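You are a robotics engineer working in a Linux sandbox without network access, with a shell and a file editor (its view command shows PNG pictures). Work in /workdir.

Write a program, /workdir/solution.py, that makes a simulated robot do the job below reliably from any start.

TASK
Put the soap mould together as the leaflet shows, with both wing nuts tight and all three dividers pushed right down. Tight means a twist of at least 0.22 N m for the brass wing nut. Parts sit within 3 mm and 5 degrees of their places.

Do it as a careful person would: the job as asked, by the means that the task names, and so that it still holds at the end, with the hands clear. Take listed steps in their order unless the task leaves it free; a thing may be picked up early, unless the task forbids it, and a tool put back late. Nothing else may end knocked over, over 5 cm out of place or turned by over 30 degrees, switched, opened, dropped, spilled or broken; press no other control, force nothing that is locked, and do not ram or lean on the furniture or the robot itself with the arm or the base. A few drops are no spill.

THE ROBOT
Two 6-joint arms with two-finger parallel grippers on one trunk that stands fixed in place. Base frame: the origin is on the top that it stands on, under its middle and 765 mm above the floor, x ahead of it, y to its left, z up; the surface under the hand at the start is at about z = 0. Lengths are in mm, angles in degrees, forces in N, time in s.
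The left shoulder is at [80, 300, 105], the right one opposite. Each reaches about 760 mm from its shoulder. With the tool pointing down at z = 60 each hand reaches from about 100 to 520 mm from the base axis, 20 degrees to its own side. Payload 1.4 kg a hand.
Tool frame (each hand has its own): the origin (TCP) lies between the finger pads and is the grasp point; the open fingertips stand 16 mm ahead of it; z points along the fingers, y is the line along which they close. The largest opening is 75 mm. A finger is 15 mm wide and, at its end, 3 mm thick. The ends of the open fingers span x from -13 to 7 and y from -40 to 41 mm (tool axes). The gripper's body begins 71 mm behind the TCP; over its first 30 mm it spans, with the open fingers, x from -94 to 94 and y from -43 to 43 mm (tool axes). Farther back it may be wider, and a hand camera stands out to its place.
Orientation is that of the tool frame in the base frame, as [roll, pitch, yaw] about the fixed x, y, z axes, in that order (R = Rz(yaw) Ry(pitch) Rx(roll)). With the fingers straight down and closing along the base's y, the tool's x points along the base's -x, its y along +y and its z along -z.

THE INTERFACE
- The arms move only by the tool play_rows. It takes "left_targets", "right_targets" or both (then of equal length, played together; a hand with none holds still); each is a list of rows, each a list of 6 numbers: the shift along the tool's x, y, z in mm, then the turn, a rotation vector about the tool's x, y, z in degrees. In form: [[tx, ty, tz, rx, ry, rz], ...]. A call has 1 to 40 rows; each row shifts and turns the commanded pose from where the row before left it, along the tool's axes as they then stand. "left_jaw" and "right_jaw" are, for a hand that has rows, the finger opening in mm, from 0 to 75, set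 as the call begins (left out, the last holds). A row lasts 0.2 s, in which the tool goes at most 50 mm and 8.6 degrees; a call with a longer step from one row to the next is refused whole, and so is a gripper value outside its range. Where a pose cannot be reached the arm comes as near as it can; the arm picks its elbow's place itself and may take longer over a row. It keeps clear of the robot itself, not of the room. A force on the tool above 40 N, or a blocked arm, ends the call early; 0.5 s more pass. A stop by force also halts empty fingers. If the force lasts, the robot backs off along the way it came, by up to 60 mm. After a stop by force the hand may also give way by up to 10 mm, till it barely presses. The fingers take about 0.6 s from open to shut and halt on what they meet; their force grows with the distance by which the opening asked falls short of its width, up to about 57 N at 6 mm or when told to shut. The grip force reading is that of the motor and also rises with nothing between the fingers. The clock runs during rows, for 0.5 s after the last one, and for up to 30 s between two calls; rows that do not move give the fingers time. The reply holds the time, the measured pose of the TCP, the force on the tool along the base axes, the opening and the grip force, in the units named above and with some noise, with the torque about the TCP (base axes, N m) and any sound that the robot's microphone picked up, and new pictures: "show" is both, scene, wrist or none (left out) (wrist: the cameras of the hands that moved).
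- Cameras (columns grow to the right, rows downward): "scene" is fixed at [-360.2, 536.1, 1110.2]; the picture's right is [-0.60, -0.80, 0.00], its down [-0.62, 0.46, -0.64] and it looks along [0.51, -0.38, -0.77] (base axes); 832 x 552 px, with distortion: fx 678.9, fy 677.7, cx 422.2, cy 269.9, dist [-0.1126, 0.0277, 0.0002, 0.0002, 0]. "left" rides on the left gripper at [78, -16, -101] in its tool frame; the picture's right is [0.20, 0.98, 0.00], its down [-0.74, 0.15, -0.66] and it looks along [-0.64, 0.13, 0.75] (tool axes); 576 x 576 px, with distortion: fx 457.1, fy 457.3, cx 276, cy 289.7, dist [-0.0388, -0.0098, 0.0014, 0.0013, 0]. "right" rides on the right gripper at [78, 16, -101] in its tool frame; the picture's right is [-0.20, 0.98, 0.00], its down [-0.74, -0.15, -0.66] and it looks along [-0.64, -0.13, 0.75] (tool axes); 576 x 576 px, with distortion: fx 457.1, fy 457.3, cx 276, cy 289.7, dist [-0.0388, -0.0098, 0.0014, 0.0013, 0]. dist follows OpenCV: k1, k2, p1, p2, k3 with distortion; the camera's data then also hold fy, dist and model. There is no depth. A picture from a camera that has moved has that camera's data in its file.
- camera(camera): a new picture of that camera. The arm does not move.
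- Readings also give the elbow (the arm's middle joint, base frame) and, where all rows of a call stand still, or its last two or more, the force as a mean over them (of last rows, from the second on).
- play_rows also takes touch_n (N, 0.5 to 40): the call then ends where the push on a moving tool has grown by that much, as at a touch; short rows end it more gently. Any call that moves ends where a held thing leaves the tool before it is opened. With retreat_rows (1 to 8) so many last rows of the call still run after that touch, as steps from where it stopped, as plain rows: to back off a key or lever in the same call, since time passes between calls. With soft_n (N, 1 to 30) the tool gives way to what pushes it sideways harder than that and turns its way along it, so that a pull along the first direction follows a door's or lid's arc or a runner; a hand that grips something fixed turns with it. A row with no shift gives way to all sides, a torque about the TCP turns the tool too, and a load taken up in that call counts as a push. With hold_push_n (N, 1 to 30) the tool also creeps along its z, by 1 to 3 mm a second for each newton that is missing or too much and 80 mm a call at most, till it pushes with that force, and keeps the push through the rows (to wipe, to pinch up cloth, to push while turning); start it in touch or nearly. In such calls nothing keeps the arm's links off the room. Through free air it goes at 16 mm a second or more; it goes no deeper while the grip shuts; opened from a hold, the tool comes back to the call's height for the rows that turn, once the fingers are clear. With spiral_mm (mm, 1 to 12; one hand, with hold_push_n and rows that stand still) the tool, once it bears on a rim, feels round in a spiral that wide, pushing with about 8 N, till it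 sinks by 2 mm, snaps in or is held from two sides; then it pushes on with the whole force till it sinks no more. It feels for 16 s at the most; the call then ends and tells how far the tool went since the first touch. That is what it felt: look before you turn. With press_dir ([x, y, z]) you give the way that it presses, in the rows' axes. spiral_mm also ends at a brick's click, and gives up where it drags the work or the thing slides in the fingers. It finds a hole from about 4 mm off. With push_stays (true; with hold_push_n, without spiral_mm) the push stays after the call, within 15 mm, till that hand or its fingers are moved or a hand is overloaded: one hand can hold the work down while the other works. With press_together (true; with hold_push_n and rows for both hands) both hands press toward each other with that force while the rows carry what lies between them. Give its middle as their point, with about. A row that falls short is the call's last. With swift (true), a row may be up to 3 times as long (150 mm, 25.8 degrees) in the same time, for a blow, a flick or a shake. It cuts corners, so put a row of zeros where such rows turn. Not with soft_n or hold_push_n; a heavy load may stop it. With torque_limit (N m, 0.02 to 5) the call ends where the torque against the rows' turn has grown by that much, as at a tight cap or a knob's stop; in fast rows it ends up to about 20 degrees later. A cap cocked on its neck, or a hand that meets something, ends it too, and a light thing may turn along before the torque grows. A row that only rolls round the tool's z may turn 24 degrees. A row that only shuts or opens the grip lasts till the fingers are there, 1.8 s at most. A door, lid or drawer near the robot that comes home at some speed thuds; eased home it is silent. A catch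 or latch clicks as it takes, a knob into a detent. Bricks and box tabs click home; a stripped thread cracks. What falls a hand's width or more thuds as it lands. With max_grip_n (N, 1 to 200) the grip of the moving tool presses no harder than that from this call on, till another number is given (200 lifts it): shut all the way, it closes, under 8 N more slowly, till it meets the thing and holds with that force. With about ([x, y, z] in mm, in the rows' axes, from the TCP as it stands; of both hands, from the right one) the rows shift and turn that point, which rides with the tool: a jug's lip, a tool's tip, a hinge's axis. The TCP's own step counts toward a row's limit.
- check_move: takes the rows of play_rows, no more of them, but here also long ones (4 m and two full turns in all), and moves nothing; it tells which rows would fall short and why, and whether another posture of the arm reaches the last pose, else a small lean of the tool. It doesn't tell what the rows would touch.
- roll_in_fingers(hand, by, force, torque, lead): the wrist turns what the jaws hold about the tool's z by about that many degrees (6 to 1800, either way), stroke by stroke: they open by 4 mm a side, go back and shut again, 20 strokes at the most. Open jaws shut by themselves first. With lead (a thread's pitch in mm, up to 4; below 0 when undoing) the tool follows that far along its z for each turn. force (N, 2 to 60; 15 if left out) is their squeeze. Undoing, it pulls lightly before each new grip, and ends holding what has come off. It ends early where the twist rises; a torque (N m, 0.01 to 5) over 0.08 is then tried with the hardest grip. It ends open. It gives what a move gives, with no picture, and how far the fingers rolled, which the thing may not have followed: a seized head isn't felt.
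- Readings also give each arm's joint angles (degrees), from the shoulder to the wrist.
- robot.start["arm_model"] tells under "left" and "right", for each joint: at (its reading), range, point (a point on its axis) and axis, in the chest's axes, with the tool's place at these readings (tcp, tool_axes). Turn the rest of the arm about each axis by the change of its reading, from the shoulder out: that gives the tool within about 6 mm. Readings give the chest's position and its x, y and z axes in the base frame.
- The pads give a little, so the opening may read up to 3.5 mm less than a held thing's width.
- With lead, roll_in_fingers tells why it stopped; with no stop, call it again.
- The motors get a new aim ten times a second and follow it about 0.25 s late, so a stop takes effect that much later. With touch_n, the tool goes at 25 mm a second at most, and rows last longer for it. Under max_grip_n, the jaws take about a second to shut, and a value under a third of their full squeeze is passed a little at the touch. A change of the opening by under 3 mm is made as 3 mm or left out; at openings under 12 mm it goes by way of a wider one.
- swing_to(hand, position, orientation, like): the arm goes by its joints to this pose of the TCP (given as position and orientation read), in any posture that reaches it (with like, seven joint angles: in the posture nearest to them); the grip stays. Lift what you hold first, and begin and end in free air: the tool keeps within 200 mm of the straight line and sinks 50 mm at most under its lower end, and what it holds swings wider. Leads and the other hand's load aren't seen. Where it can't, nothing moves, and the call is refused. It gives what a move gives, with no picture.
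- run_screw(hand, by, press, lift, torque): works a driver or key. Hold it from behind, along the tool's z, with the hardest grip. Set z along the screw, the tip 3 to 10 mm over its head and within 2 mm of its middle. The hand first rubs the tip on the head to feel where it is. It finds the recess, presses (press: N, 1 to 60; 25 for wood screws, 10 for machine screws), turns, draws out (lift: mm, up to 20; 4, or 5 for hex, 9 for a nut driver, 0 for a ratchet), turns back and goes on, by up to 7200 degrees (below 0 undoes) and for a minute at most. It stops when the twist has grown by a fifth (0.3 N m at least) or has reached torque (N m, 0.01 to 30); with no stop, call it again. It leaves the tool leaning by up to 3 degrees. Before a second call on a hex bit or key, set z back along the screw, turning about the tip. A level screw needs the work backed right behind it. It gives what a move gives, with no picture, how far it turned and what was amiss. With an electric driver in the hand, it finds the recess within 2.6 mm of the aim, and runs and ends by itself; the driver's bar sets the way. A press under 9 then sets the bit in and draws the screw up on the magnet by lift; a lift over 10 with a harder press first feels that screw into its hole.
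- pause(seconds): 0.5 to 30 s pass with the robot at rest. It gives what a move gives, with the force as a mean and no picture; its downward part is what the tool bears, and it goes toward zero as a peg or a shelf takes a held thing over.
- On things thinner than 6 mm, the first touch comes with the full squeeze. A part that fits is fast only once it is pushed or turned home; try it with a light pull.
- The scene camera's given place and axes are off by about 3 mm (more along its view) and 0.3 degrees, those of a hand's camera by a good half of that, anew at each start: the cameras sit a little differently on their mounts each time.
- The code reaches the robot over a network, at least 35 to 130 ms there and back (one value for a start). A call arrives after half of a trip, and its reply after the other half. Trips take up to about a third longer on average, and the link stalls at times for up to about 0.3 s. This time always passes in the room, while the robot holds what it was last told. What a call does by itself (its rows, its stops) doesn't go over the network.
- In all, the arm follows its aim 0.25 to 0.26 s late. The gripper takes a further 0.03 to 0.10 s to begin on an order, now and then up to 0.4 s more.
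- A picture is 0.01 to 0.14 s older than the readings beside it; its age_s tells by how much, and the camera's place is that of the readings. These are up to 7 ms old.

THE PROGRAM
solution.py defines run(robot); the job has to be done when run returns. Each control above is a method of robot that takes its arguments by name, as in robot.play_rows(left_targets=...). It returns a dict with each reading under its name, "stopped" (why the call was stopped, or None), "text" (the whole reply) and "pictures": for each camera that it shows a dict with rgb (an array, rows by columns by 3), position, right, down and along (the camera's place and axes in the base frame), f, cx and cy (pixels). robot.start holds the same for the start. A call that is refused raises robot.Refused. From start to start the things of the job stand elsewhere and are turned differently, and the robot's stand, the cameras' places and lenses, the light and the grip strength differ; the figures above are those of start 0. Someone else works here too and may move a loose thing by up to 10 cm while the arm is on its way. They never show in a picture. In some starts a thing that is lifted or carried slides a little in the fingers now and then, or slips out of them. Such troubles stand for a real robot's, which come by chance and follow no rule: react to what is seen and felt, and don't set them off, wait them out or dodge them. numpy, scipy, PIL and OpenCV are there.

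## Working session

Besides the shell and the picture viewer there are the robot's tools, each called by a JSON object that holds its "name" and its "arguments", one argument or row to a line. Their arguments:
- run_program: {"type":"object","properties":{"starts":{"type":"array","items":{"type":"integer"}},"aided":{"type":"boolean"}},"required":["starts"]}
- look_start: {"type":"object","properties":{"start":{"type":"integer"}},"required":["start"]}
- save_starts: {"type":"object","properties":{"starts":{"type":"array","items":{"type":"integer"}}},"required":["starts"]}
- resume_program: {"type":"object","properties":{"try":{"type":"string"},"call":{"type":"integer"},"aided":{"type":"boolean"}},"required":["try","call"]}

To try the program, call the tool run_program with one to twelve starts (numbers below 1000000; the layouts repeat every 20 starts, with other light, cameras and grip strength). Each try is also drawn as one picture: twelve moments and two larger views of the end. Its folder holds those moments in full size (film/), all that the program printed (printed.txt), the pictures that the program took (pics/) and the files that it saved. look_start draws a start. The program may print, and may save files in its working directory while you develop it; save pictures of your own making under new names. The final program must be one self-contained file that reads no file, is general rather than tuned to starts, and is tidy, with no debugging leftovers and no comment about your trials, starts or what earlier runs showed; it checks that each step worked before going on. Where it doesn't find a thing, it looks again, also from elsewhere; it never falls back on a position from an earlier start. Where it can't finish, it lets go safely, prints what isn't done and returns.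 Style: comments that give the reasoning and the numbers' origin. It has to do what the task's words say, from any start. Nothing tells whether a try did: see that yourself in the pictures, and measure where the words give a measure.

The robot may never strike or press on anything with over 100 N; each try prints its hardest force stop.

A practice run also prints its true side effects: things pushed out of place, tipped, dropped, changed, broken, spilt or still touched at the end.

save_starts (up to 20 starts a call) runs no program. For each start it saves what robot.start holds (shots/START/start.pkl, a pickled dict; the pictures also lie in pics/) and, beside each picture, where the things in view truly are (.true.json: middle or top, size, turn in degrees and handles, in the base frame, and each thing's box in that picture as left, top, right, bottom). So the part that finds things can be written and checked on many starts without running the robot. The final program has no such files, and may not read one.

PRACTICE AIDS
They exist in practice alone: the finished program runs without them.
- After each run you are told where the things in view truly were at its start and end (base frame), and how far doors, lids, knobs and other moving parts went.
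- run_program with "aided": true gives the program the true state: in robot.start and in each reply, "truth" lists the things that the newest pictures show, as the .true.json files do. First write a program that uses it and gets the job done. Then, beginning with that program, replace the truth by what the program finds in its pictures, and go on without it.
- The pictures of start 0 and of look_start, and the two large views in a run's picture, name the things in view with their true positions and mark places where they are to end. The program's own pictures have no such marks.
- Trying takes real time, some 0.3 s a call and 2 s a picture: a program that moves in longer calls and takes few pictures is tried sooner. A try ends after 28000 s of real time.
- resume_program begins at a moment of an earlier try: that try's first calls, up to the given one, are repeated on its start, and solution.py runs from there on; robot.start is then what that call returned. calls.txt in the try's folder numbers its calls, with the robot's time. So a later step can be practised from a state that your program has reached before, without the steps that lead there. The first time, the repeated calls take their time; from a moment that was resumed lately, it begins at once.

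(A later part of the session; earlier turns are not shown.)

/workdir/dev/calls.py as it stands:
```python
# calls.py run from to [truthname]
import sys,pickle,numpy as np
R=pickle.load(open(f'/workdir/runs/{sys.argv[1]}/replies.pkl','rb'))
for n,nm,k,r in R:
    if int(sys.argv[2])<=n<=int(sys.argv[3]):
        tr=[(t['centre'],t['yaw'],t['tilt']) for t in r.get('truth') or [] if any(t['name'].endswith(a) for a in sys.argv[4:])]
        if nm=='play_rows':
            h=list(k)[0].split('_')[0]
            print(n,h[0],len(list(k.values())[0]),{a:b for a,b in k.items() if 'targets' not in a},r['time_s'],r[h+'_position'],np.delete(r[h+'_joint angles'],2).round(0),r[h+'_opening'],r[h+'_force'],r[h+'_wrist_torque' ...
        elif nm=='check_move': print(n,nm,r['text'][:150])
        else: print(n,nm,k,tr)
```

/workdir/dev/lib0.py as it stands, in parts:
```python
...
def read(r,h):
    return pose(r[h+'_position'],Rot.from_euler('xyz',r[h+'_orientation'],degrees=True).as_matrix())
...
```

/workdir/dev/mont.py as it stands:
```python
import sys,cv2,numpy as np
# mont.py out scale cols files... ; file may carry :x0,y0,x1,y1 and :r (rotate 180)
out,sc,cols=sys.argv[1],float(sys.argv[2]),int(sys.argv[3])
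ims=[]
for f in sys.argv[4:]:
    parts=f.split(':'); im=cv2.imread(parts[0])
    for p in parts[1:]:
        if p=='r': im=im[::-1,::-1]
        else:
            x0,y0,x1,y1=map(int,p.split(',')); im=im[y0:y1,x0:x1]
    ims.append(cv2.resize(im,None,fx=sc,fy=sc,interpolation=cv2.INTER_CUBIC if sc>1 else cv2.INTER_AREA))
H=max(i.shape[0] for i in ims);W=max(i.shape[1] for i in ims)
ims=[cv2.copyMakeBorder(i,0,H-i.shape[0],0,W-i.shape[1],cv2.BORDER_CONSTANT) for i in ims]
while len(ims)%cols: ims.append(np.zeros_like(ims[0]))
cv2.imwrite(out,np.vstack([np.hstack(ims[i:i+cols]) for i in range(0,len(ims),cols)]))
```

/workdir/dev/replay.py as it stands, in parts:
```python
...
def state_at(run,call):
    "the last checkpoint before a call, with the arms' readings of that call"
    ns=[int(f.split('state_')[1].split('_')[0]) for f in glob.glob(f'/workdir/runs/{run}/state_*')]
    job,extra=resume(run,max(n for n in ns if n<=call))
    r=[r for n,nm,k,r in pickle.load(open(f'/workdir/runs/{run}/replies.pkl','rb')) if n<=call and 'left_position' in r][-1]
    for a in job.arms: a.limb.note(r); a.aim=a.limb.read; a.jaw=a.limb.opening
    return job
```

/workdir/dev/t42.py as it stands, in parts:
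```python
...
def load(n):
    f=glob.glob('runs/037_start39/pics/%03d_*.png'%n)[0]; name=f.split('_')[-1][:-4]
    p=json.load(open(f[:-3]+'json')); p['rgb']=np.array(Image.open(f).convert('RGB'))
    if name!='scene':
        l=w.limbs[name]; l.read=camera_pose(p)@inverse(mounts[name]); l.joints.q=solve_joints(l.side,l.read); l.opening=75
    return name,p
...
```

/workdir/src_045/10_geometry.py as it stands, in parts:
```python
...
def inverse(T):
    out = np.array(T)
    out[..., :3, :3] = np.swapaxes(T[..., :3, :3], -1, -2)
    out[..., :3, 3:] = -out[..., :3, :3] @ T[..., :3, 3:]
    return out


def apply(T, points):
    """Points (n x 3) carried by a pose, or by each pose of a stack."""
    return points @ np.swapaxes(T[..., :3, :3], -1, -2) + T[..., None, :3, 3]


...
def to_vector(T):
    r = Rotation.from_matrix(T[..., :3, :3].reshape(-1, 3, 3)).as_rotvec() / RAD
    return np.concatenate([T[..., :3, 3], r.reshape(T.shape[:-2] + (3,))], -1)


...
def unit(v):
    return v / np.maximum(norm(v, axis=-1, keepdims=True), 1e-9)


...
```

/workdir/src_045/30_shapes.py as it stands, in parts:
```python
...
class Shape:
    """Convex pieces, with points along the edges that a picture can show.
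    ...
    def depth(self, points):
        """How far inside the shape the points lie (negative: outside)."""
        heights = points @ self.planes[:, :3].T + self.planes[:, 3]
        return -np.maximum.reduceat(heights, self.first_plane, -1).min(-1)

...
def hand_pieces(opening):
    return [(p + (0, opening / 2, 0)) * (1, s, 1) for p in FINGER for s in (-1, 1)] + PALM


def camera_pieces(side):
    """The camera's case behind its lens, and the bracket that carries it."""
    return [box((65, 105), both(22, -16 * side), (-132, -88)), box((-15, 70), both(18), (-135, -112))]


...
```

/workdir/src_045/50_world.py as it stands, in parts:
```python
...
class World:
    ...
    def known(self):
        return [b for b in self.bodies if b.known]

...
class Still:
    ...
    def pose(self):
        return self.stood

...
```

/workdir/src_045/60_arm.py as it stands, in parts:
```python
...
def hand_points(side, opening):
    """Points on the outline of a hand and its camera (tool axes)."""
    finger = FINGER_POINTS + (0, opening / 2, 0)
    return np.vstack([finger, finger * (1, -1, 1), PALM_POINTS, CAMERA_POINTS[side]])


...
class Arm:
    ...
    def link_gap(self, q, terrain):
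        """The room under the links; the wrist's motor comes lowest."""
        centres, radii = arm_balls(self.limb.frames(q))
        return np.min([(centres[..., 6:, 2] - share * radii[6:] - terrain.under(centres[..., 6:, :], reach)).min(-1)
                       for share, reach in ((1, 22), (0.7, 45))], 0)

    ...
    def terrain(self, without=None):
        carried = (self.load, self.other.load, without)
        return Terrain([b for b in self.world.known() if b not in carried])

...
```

View /workdir/v/a.png

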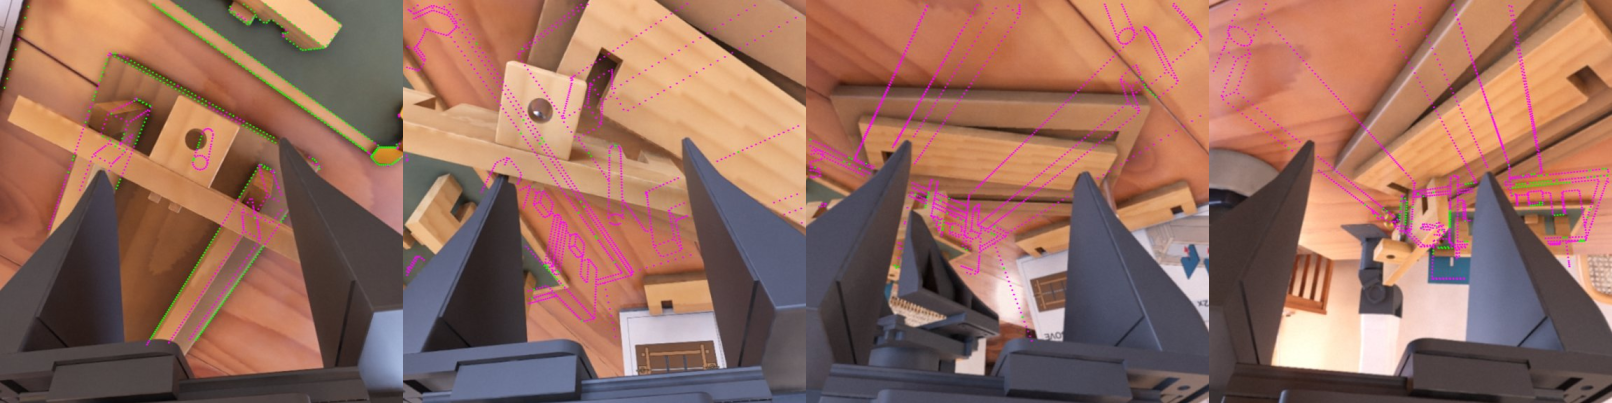

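```bash
cd /workdir && python3 - <<'E'
import pickle,glob,numpy as np
for f in sorted(glob.glob('runs/0[234]*/replies.pkl')):
    try: R=pickle.load(open(f,'rb'))
    except Exception: continue
    grip={}
    for n,nm,k,r in R:
        if nm!='play_rows': continue
        h=list(k)[0].split('_')[0]
        if k.get(h+'_jaw')==0: grip[h]=(n,r['time_s'],r[h+'_position'],r[h+'_opening'])
        if 'held thing left' in (r['stopped'] or '') and h in grip:
            g=grip[h]; print(f.split('/')[1],n,'w%.0f'%g[3],'calls',n-g[0],'dt %.1f'%(r['time_s']-g[1]),np.round(g[2]),'->',np.round(r[h+'_position']))
E
for s in 115 117; do grep -E "MOVED short|find\? short" runs/045_start$s/log.txt | tail -n +1 | cut -c1-150 | sed -n '1,16p'; done
```

```text
022_start3 189 w29 calls 5 dt 3.8 [160.  36.  57.] -> [170.  46. 154.]
022_start6 328 w44 calls 6 dt 4.4 [ 279. -386.   18.] -> [ 280. -387.  159.]
022_start6 500 w44 calls 1 dt 2.2 [ 194. -158.   32.] -> [ 194. -158.   71.]
022_start8 479 w15 calls 4 dt 4.6 [ 295. -203.   26.] -> [ 153. -196.   55.]
026_start11 353 w44 calls 2 dt 3.0 [294. -55.  99.] -> [298. -51. 100.]
026_start11 365 w44 calls 2 dt 2.9 [290. -55. 101.] -> [295. -52. 100.]
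026_start11 378 w44 calls 3 dt 4.3 [289. -55. 102.] -> [294. -53. 101.]
026_start12 337 w44 calls 4 dt 5.0 [321. -61. 101.] -> [326. -59. 101.]
026_start13 489 w44 calls 3 dt 3.5 [255. 248. 100.] -> [258. 247.  99.]
026_start13 501 w44 calls 2 dt 3.3 [252. 248.  99.] -> [256. 249.  98.]
026_start13 526 w44 calls 2 dt 2.8 [245. 248.  98.] -> [251. 247.  97.]
026_start13 539 w44 calls 3 dt 3.9 [242. 248.  98.] -> [250. 249.  98.]
026_start19 373 w45 calls 5 dt 6.1 [281. -50.  99.] -> [284. -46.  98.]
026_start19 385 w45 calls 2 dt 2.7 [278. -49. 100.] -> [283. -46.  99.]
026_start19 397 w45 calls 2 dt 2.9 [275. -49. 100.] -> [280. -46.  99.]
026_start19 409 w45 calls 2 dt 2.9 [273. -50.  99.] -> [279. -46.  98.]
026_start19 421 w44 calls 2 dt 2.8 [271. -49.  99.] -> [276. -46.  98.]
026_start19 433 w45 calls 2 dt 2.9 [268. -50. 101.] -> [274. -47. 100.]
026_start19 445 w45 calls 2 dt 2.6 [267. -50. 100.] -> [271. -47.  98.]
026_start19 459 w44 calls 4 dt 4.8 [264. -51.  99.] -> [267. -48.  98.]
026_start19 471 w44 calls 2 dt 2.7 [260. -50. 100.] -> [266. -48.  99.]
026_start19 483 w44 calls 2 dt 2.3 [258. -51. 100.] -> [263. -49.  99.]
026_start19 495 w44 calls 2 dt 2.9 [255. -48. 101.] -> [260. -48.  99.]
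026_start19 507 w44 calls 2 dt 2.7 [252. -49. 102.] -> [256. -49. 101.]
029_start10 414 w10 calls 1 dt 1.9 [ 188. -133.   27.] -> [ 189. -134.   65.]
029_start19 133 w28 calls 6 dt 4.4 [ 328. -233.   64.] -> [ 322. -206.  166.]
029_start19 288 w10 calls 1 dt 1.3 [ 162. -147.   36.] -> [ 162. -146.   67.]
029_start19 320 w44 calls 9 dt 7.1 [ 170. -120.   25.] -> [210. -67. 127.]
034_start20 136 w29 calls 7 dt 4.0 [ 378. -278.   63.] -> [ 375. -275.  160.]
034_start20 405 w44 calls 10 dt 13.9 [ 303. -121.  101.] -> [ 304. -124.  102.]
034_start22 128 w28 calls 1 dt 2.0 [ 375. -243.   62.] -> [ 375. -243.   97.]
036_start35 156 w29 calls 1 dt 1.5 [ 341. -141.   66.] -> [ 342. -140.   98.]
036_start35 213 w12 calls 95 dt 117.4 [385. 435.  62.] -> [205. 104. 158.]
040_start58 177 w28 calls 1 dt 1.7 [ 341. -229.   58.] -> [ 340. -229.   96.]
042_start61 186 w29 calls 1 dt 2.0 [ 383. -166.   60.] -> [ 384. -165.   98.]
042_start65 181 w29 calls 8 dt 13.6 [ 339. -309.   55.] -> [200.  41.  75.]
042_start70 148 w28 calls 7 dt 4.1 [ 399. -220.   57.] -> [ 393. -213.  165.]
042_start72 406 w10 calls 7 dt 5.3 [ 222. -185.   39.] -> [ 238. -180.  100.]
042_start76 177 w29 calls 10 dt 8.0 [ 337. -202.   58.] -> [ 316. -162.  203.]
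043_start70 192 w28 calls 4 dt 2.6 [ 396. -140.   50.] -> [ 398. -139.   91.]
043_start76 241 w28 calls 5 dt 5.9 [141. 128.  41.] -> [146.  92. 180.]
043_start89 258 w44 calls 6 dt 5.2 [ 173. -188.   34.] -> [ 177. -173.  164.]
045_start119 600 w66 calls 2 dt 3.6 [406. 233.  23.] -> [407. 234.  85.]
045_start119 624 w66 calls 2 dt 3.7 [413. 232.  23.] -> [414. 234.  86.]
045_start119 647 w66 calls 2 dt 3.9 [419. 230.  24.] -> [420. 230.  87.]
045_start120 344 w28 calls 7 dt 4.9 [ 179. -104.   48.] -> [217. -57. 176.]
045_start82 559 w56 calls 11 dt 11.1 [328. -50. 105.] -> [145. -87.  57.]
606 927s MOVED short soap divider [378.0, -8.0, 151.0] -6.00 -> [451.0, -16.0, 53.0] 173.00 145
613 933s   find? short [376.9 -6.9 20.0] [472.9 -31.1 30.5] 30.11 -1 [0.9 0.2 -0.2 -0.9 -1.7]
617 943s   find? short [376.9 -6.9 20.0] [485.2 -8.8 57.7] 3.21 -1 [-0.2 -1.9 -2.8 -3.8 -5.9]
621 954s   find? short [376.9 -6.9 20.0] [449.6 -6.0 34.8] 1.96 0 [2.3 2.2 1.7 1.5 1.5]
625 962s   find? short [449.6 -6.0 34.8] [479.7 19.1 33.2] 155.31 1 [18.2 16.2 14.1 14.0 10.6]
631 975s   find? short [479.7 19.1 33.2] [481.2 18.0 35.6] 155.64 0 [5.3 -1.9 -3.4 -3.7 -4.2]
635 985s   find? short [449.6 -6.0 34.8] [482.4 18.1 35.9] 155.73 -1 [1.6 -6.8 -7.5 -8.8 -8.9]
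642 999s   find? short [430.0 0.0 20.0] [451.6 -56.5 33.1] 28.14 1 [14.5 12.5 11.7 9.8 8.2]
648 1011s   find? short [451.6 -56.5 33.1] [477.1 -5.9 57.7] 11.39 -2 [-2.1 -2.5 -2.8 -6.0 -6.3]
657 1025s   find? short [280.0 0.0 20.0] [285.8 53.9 54.2] 0.79 0 [-0.2 -0.2 -1.9 -2.3 -2.4]
661 1035s   find? short [430.0 -150.0 20.0] [544.4 -216.2 17.7] 121.66 -1 [-2.6 -3.0 -5.5 -5.7 -5.7]
668 1046s   find? short [430.0 150.0 20.0] [538.8 101.2 97.7] 93.38 1 [4.9 3.5 3.5 2.2 1.9]
675 1060s   find? short [538.8 101.2 97.7] [641.0 112.5 258.8] 89.98 0 [0.0 -0.3 -0.5 -0.5 -1.0]
682 1076s   find? short [376.9 -6.9 20.0] [436.5 -1.9 33.5] 12.69 1 [14.9 10.9 7.2 5.8 2.5]
688 1089s   find? short [436.5 -1.9 33.5] [435.1 -2.3 35.0] 167.35 0 [10.5 8.6 6.6 6.4 6.3]
695 1103s   find? short [376.9 -6.9 20.0] [497.4 83.0 59.7] 133.04 -1 [-4.4 -5.4 -5.7 -10.2 -10.6]
533 868s MOVED short soap divider [385.0, -46.0, 144.0] 6.00 -> [425.0, -45.0, 44.0] 6.00 90
540 875s   find? short [386.3 -40.1 20.0] [435.0 -59.3 35.7] 21.19 1 [12.5 3.3 2.2 2.1 1.2]
546 887s   find? short [435.0 -59.3 35.7] [436.0 -27.4 35.1] 17.86 -2 [4.4 -4.5 -4.9 -5.8 -6.4]
550 898s   find? short [386.3 -40.1 20.0] [380.6 61.4 34.1] 1.55 0 [-4.2 -7.5 -11.6 -12.6 -12.8]
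554 911s   find? short [386.3 -40.1 20.0] [290.4 43.7 49.6] 151.44 0 [-0.2 -0.5 -0.6 -0.7 -0.7]
558 920s   find? short [290.4 43.7 49.6] [302.0 -16.5 52.8] 4.17 0 [0.5 0.0 -0.1 -0.9 -1.1]
562 930s   find? short [290.4 43.7 49.6] [300.2 -17.2 54.7] 8.27 -1 [-5.2 -5.8 -6.9 -9.6 -9.8]
566 939s   find? short [430.0 0.0 20.0] [450.5 -54.0 31.7] 5.98 1 [13.2 12.4 11.2 10.6 10.4]
572 952s   find? short [450.5 -54.0 31.7] [481.2 39.6 45.4] 59.11 0 [-5.4 -6.0 -6.0 -6.7 -7.4]
579 966s   find? short [280.0 0.0 20.0] [250.0 -120.0 2.0] 90.00 0 [0.0 0.0 0.0 0.0 -0.3]
586 981s   find? short [430.0 -150.0 20.0] [420.6 -27.6 23.6] 108.83 1 [13.0 10.8 10.0 9.8 5.8]
590 993s   find? short [420.6 -27.6 23.6] [458.5 -53.9 32.3] 1.40 0 [10.6 10.1 9.7 7.5 3.9]
595 1004s   find? short [280.0 -150.0 20.0] [217.6 -233.6 42.2] 11.00 0 [-0.3 -1.3 -2.3 -2.5 -2.6]
599 1013s   find? short [386.3 -40.1 20.0] [436.3 -57.4 34.0] 19.58 1 [12.5 12.4 4.1 3.8 2.6]
603 1025s   find? short [436.3 -57.4 34.0] [438.8 -19.4 34.7] 8.23 0 [0.0 -0.0 -3.5 -3.8 -4.1]
607 1036s   find? short [386.3 -40.1 20.0] [280.0 -46.6 48.5] 32.67 0 [-3.8 -4.5 -5.9 -8.7 -9.1]
```

```bash
cd /workdir && python3 dev/mont.py v/a.png 0.6 4 runs/045_start115/o06{13,25,42,82}* runs/045_start117/o05{40,46,66,86}* $(ls runs/045_start121/o0* | awk -F'o0' '$2+0>72' | head -4); grep -E "MOVED|find\? side|TROUBLE|found|carry" runs/045_start121/log.txt | cut -c1-150 | sed -n '4,22p'
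```

```text
68 73s MOVED soap mould side [406.0, 227.0, 143.0] -49.00 -> [413.0, 188.0, 53.0] -65.00 99
69 74s TROUBLE the DROP side 11 27
70 75s TROUBLE the side slipped from the fingers
75 79s   find? side [412.7 224.6 20.0] [407.2 182.2 16.2] 109.54 -1 [10.7 10.4 9.8 4.8 3.4]
79 102s   find? side [412.7 224.6 20.0] [420.1 187.6 19.6] 88.98 -2 [10.7 7.1 7.0 5.9 5.6]
89 125s   find? side [412.7 224.6 20.0] [443.4 123.7 25.1] 50.06 -1 [1.2 0.8 0.3 -0.4 -1.1]
93 144s   find? side [443.4 123.7 25.1] [423.0 191.8 15.2] 99.02 1 [25.7 24.8 21.0 20.2 19.7]
96 165s   find? side [423.0 191.8 15.2] [422.6 191.6 16.3] 98.23 0 [0.0 -1.1 -1.7 -3.1 -3.2]
100 185s   find? side [443.4 123.7 25.1] [411.1 187.2 11.3] 87.26 -1 [5.3 4.6 4.4 2.3 0.9]
104 204s   find? side [430.0 150.0 20.0] [400.9 190.3 18.3] 70.87 1 [18.7 14.9 14.7 14.1 11.6]
107 224s   find? side [400.9 190.3 18.3] [477.9 130.3 6.2] 87.66 0 [-1.6 -2.7 -4.1 -4.2 -4.4]
111 244s   find? side [430.0 300.0 20.0] [375.1 194.0 14.4] 70.13 -1 [5.4 5.2 3.8 2.0 1.4]
115 262s   find? side [280.0 150.0 20.0] [256.0 202.6 31.1] 177.19 1 [4.0 3.0 2.8 -1.0 -6.0]
119 281s   find? side [256.0 202.6 31.1] [224.9 186.4 1.8] 88.12 0 [-6.2 -7.8 -8.7 -11.8 -13.6]
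123 300s   find? side [280.0 300.0 20.0] [345.0 211.2 25.4] 135.53 -1 [1.0 -0.7 -1.2 -2.0 -2.2]
127 318s   find? side [412.7 224.6 20.0] [405.3 182.3 25.9] 39.82 -1 [13.1 7.7 7.6 7.5 7.4]
131 340s   find? side [412.7 224.6 20.0] [411.0 182.9 17.5] 104.90 -2 [10.8 10.2 9.8 9.7 8.4]
135 360s   find? side [412.7 224.6 20.0] [411.9 182.6 20.4] 108.56 -3 [22.9 19.2 18.1 17.8 17.1]
139 382s   find? side [430.0 0.0 20.0] [308.2 -42.6 48.7] 175.64 1 [3.4 1.2 0.4 -1.0 -1.8]
```

View /workdir/v/a.png

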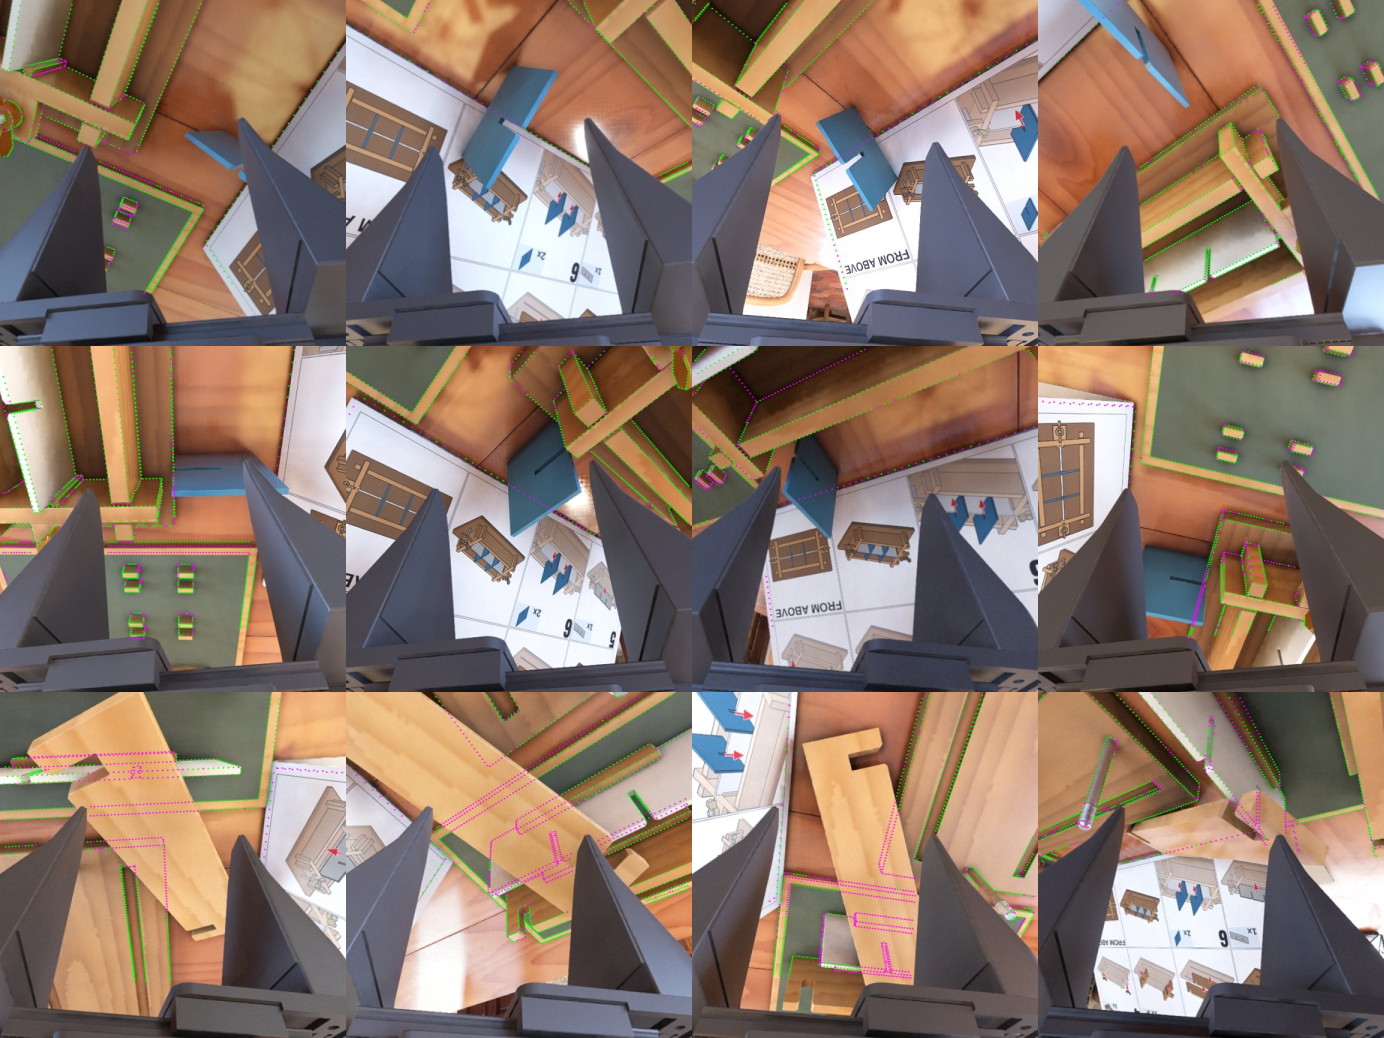

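```bash
cd /workdir && awk '$1>=140 && $1<=208' runs/045_start104/log.txt | grep -vE " move | see |CHECK|down\?" | cut -c1-260; python3 dev/calls.py 045_start104 186 207 | cut -c1-150;  python3 dev/mont.py v/a.png 0.6 4 $(ls runs/045_start104/o0* | awk -F'o0' '$2+0>186' | head -4) $(ls runs/045_start123/o0* | awk -F'o0' '$2+0>162' | sed -n '1p;3p;6p;10p') $(ls runs/045_start82/o0* | awk -F'o0' '$2+0>143' | sed -n '1p;3p;6p;10p')
```

```text
142 161s MOVED soap mould end [354.0, -265.0, 36.0] -94.00 -> [338.0, -153.0, 16.0] -93.00 40
142 161s KEY heard thud
143 162s TROUBLE the DROP end 6 13
144 163s TROUBLE the end slipped from the fingers
149 166s   find? end [314.3 -124.3 20.0] [329.8 -147.7 16.5] 39.65 1 [40.9 9.9 4.3 1.3 1.0]
153 181s   find? end [329.8 -147.7 16.5] [329.7 -147.6 16.5] 39.69 2 [83.8 81.2 22.0 21.0 -6.8]
153 181s found end [329.7 -148.0 16.5] 40.04
153 181s carry end right 1.16 True [-0.0 -33.1 43.7 -122.0 122.0 10.7] [289.7 -65.4 20.0 -0.0 0.1 -4.0]
164 202s gripped [-0.2 0.6 -0.6 -0.4 -0.1 0.1] 28.20 tilt 10.12 sink -0.08 3.03
166 204s held 0.08 True False [0.0 -33.5 43.4 -122.0 122.2 11.2] [289.7 -65.4 20.0 -0.0 0.1 -4.0]
175 214s hover [-1.0 -1.3 70.8 -0.0 -0.1 0.2] in hand [-25.5 -0.2 48.8 122.1 -122.1 -11.2]
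183 223s seated end [-0.4 0.9 0.4 1.4 -0.1 -0.3] 0
188 228s left end [0.1 0.3 0.3 0.1 -0.2 -0.2] 0.61
188 228s carry end right 5.40 True [0.0 -17.3 49.7 110.4 110.4 -29.6] [302.9 132.9 20.1 0.1 -0.1 176.2]
197 242s STOPPED stopped in row 2 (right hand): the force on the tool passed its limit at 50 N (the readings are from after the stop); the commanded pose is now the measured one
197 242s TROUBLE the right arm was stopped: stopped in row 2 (right hand): the force on the tool passed its limit at 50 N (the readings are from after the stop); the commanded pose is now the measured one
198 243s carry end right 5.40 True [0.0 -17.3 49.7 110.4 110.4 -29.6] [302.9 133.2 20.1 0.2 -0.1 176.2]
206 250s STOPPED stopped in row 2 (right hand): the force on the tool passed its limit at 52 N (the readings are from after the stop); the commanded pose is now the measured one
206 250s TROUBLE the right arm was stopped: stopped in row 2 (right hand): the force on the tool passed its limit at 52 N (the readings are from after the stop); the commanded pose is now the measured one
207 251s carry end right 5.41 True [0.0 -17.3 49.7 110.4 110.4 -29.6] [302.9 133.2 20.1 0.2 -0.1 176.2]
186 r 6 {} 227.5 [296.3, -99.4, 100.7] [ 42.   8. 101.  63.  82. -40.] 38.1 [0.2, -0.4, -2.8] 0.03  []
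187 camera {'camera': 'right'} []
188 camera {'camera': 'left'} []
189 r 1 {'right_jaw': 47.5} 229.6 [296.2, -99.7, 101.3] [ 42.   8. 101.  63.  82. -40.] 47.3 [-0.3, -0.5, -2.7] 0.0  []
190 check_move every row is in reach
191 check_move every row is in reach
192 check_move every row is in reach
193 r 35 {} 237.7 [339.7, -172.7, 75.5] [ 12.   2. 116.  59.  81. 107.] 47.3 [-0.3, -0.5, 1.9] 0.0  []
194 camera {'camera': 'right'} []
195 r 5 {} 239.8 [336.1, -172.0, 51.3] [ 12.   4. 120.  54.  80. 107.] 47.3 [2.3, -14.0, 33.1] 0.23  []
196 camera {'camera': 'right'} []
197 r 5 {} 241.7 [338.4, -171.5, 56.9] [ 11.   3. 120.  54.  79. 107.] 47.3 [-0.8, -7.0, 16.0] 0.13 stopped in row 2 (right hand): the force on the to
198 r 3 {} 243.0 [336.2, -170.8, 69.9] [ 11.   3. 117.  58.  79. 107.] 47.3 [0.2, -1.2, -2.0] 0.02  []
199 r 1 {} 244.2 [336.3, -170.8, 69.9] [ 11.   3. 117.  58.  79. 107.] 47.3 [0.3, -1.0, -2.3] 0.05  []
200 check_move every row is in reach
201 check_move every row is in reach
202 r 1 {} 245.3 [336.5, -171.4, 66.4] [ 12.   4. 116.  58.  81. 108.] 47.3 [-5.2, -1.0, -0.9] 0.06  []
203 camera {'camera': 'right'} []
204 r 4 {} 247.7 [333.9, -171.6, 51.6] [ 11.   4. 120.  54.  79. 107.] 46.9 [-0.4, -12.5, 33.6] 0.13  []
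205 camera {'camera': 'right'} []
206 r 5 {} 249.7 [335.7, -171.0, 57.1] [ 11.   3. 120.  54.  79. 107.] 47.3 [-1.1, -6.8, 15.4] 0.06 stopped in row 2 (right hand): the force on the to
207 r 3 {} 250.9 [333.6, -170.6, 70.1] [ 11.   2. 118.  58.  79. 107.] 47.3 [0.1, -0.2, -2.9] 0.03  []
```

View /workdir/v/a.png

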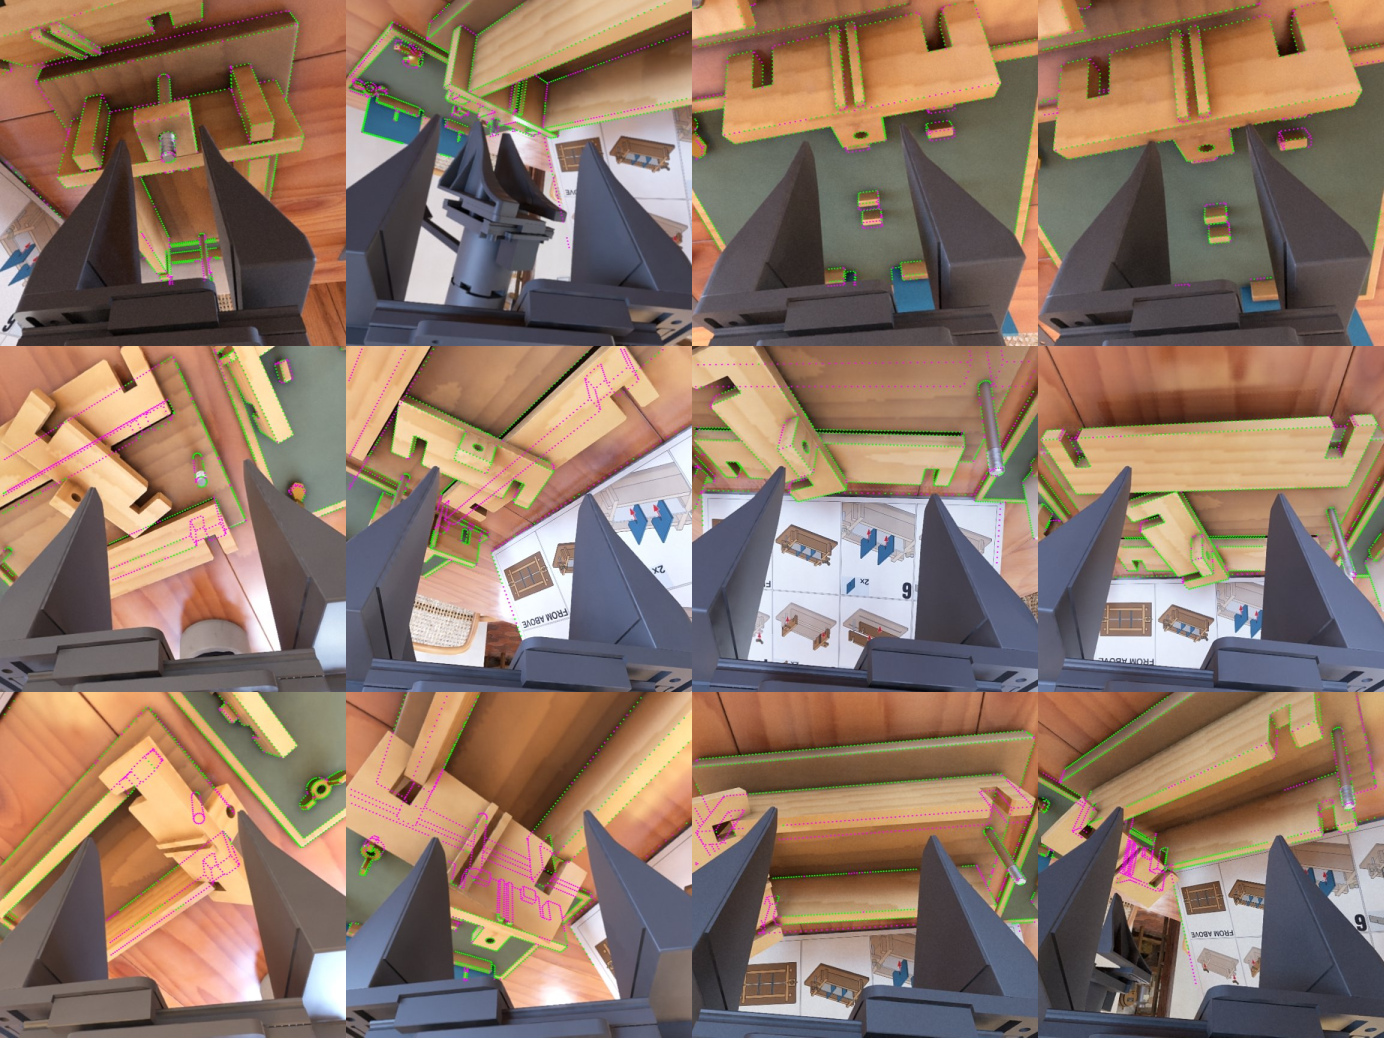

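```bash
cd /workdir && cat > dev/t60.py <<'E'
exec(open('/workdir/dev/replay.py').read())
job=state_at('045_start104',204); a=job.right; w=job.world
r=[r for n,nm,k,r in pickle.load(open('/workdir/runs/045_start104/replies.pkl','rb')) if n==204][0]
F,M=np.array(r['right_force']),np.array(r['right_wrist_torque'])*1000
p=np.cross(F,M)/(F@F); print('F',F,'M',M,'line point',a.pose()[:3,3]+p,'dir',unit(F))
for s in (-20,0,20,40,60): print(s,apply(inverse(a.pose()),(a.pose()[:3,3]+p+s*unit(F))[None])[0].round(),(a.pose()[:3,3]+p+s*unit(F)).round())
H=hand_points(-1,47); P=apply(a.pose(),H)
for b in w.known():
    d=b.shape.depth(apply(inverse(b.pose()),P)); i=d.argmax()
    if d[i]>-25: print(b.kind,d[i].round(1),H[i],P[i].round())
S=Shape(hand_pieces(47)+camera_pieces(-1),step=50)
for b in w.known():
    Q=apply(b.pose(),b.shape.points); d=S.depth(apply(inverse(a.pose()),Q)); i=d.argmax()
    if d[i]>-25: print('rev',b.kind,d[i].round(1),Q[i].round(),apply(inverse(a.pose()),Q)[i].round())
print('link',a.link_gap(a.limb.joints.q,a.terrain()),to_vector(a.pose()),a.pose()[:3,2])
E
python3 dev/t60.py; sed -n 198,232p src/30_shapes.py; awk '$1>=160 && $1<=330' runs/045_start123/log.txt | grep -E "TROUBLE|found|carry|held|clear|push|set down" | cut -c1-200
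```

```text
F [ -0.4 -12.5  33.6] M [110. 380. 130.] line point [ 315.05 -162.67   61.56] dir [-0.01 -0.35  0.94]
-20 [  6. -11.  19.] [ 315. -156.   43.]
0 [  3. -11.  -0.] [ 315. -163.   62.]
20 [ -1. -11. -20.] [ 315. -170.   80.]
40 [ -4. -11. -40.] [ 315. -177.   99.]
60 [ -7. -11. -60.] [ 314. -184.  118.]
right board -19.7 [-6.  25.3 17. ] [ 351. -169.   43.]
end 0.0 [  7.  -26.5  16. ] [ 300. -154.   46.]
rev right board -19.7 [ 333. -166.   23.] [-8.  6. 37.]
rev end -1.8 [ 352. -161.   43.] [ 2. 25. 19.]
link 139.31181740973636 [ 326.25 -165.59   60.61 -124.27 -118.37  -12.15] [ 0.01  0.2  -0.98]
# The robot's own outline. A finger (that on +y, its pad at y = 0) has at each
# z its back x, the y of its inner face and the y of its outer face.
FINGER_FRONT = 4.4
FINGER_TIP = 17.0
FINGER_PROFILE = ((FINGER_TIP, -6, 0.3, 1.8), (15, -9, 0.3, 3.5), (1, -21.4, 0.4, 6.2), (-9, -30.6, 1.1, 8),
                  (-19, -39.7, 1.7, 12), (-34, -53.6, 2.7, 18.4), (-50, -70, 3, 24), (-71, -94, 3, 29))
FINGER = [np.array([(x, y, z) for z, back, *ys in pair for x in (back, FINGER_FRONT) for y in ys])
          for pair in zip(FINGER_PROFILE, FINGER_PROFILE[1:])]
PALM = [box((-94, 8), both(45), (-92, -66)), rod(-44, 0, 31, (-200, -92), 8)]
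MAST = [rod(0, 0, 45, (0, 100), 12), np.vstack([circle(0, 0, 75, 26), circle(-162, 0, 545, 26)]),
        box((-190, -65), both(55), (540, 715))]
FOOT_PLATES = [box(both(36, 60), both(104, 300 * side), (0, 20)) for side in (-1, 1)]


def hand_pieces(opening):
    return [(p + (0, opening / 2, 0)) * (1, s, 1) for p in FINGER for s in (-1, 1)] + PALM


def camera_pieces(side):
    """The camera's case behind its lens, and the bracket that carries it."""
    return [box((65, 105), both(22, -16 * side), (-132, -88)), box((-15, 70), both(18), (-135, -112))]


def arm_balls(frames):
    """Centres and radii of balls that cover the arm from its foot to the wrist, whose motor stands out."""
    def point(link, *xyz):
        return apply(frames[link], np.array([xyz], float))[..., 0, :]

    links = ((point(0, 0, 0, 0), point(1, 0, 0, 0), 3, 48), (point(1, 0, 0, 0), point(2, 0, 0, 0), 8, 42),
             (point(2, FOREARM[0], 0, 0), point(3, 0, 0, 0), 8, 38), (point(3, 0, 0, 0), point(4, 0, 0, 0), 2, 45),
             (point(3, -66, 0, 70), point(4, 0, 0, 0), 1, 46))
    centres = [a + (b - a) * t for a, b, count, _ in links for t in np.linspace(0, 1, count)]
    return np.stack(centres, -2), np.array([r for _, _, count, r in links for _ in range(count)], float)
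161 193s TROUBLE the DROP end 11 17
162 194s TROUBLE the end slipped from the fingers
170 213s found end [307.1 -6.2 51.8] 96.71
191 260s found side [352.7 25.8 26.5] 89.68
206 307s found side [198.5 23.4 26.3] 89.80
206 307s clear away end 3.20
226 350s   set down [-0.7 3.3 0.6 -0.1 -0.1 0.1] 97.04
233 367s found end [430.7 376.6 31.0] 89.80
233 367s carry side right 19.28 False [-28.0 13.5 30.0 90.0 -0.0 0.0] [225.7 -16.5 150.5 50.0 -55.0 -161.2]
245 394s held 15.25 False True [-28.0 14.6 29.9 90.1 0.5 -0.2] [225.7 -16.4 150.4 49.9 -54.7 -161.4]
271 425s held 0.10 True False [-1.6 -0.0 39.3 0.1 179.6 -0.4] [326.3 23.8 15.5 -0.0 0.1 -89.7]
276 429s TROUBLE the left arm finds no free way
276 429s held 34.90 False True [-1.6 -0.0 39.3 0.1 179.6 -0.4] [211.8 -29.9 238.6 -33.4 -101.3 -104.0]
291 452s held 14.57 False True [-38.9 -0.1 5.1 30.1 -0.0 -177.3] [211.6 -29.9 238.7 -33.9 -101.5 -104.1]
312 485s held 0.37 True False [-2.2 -0.0 38.7 0.0 -179.3 0.1] [326.4 23.8 15.5 -0.0 0.0 -89.7]
317 490s TROUBLE the left arm finds no free way
317 490s held 34.75 False True [-2.2 -0.0 38.7 0.0 -179.3 0.1] [211.6 -29.9 238.7 -33.8 -101.5 -104.1]
```

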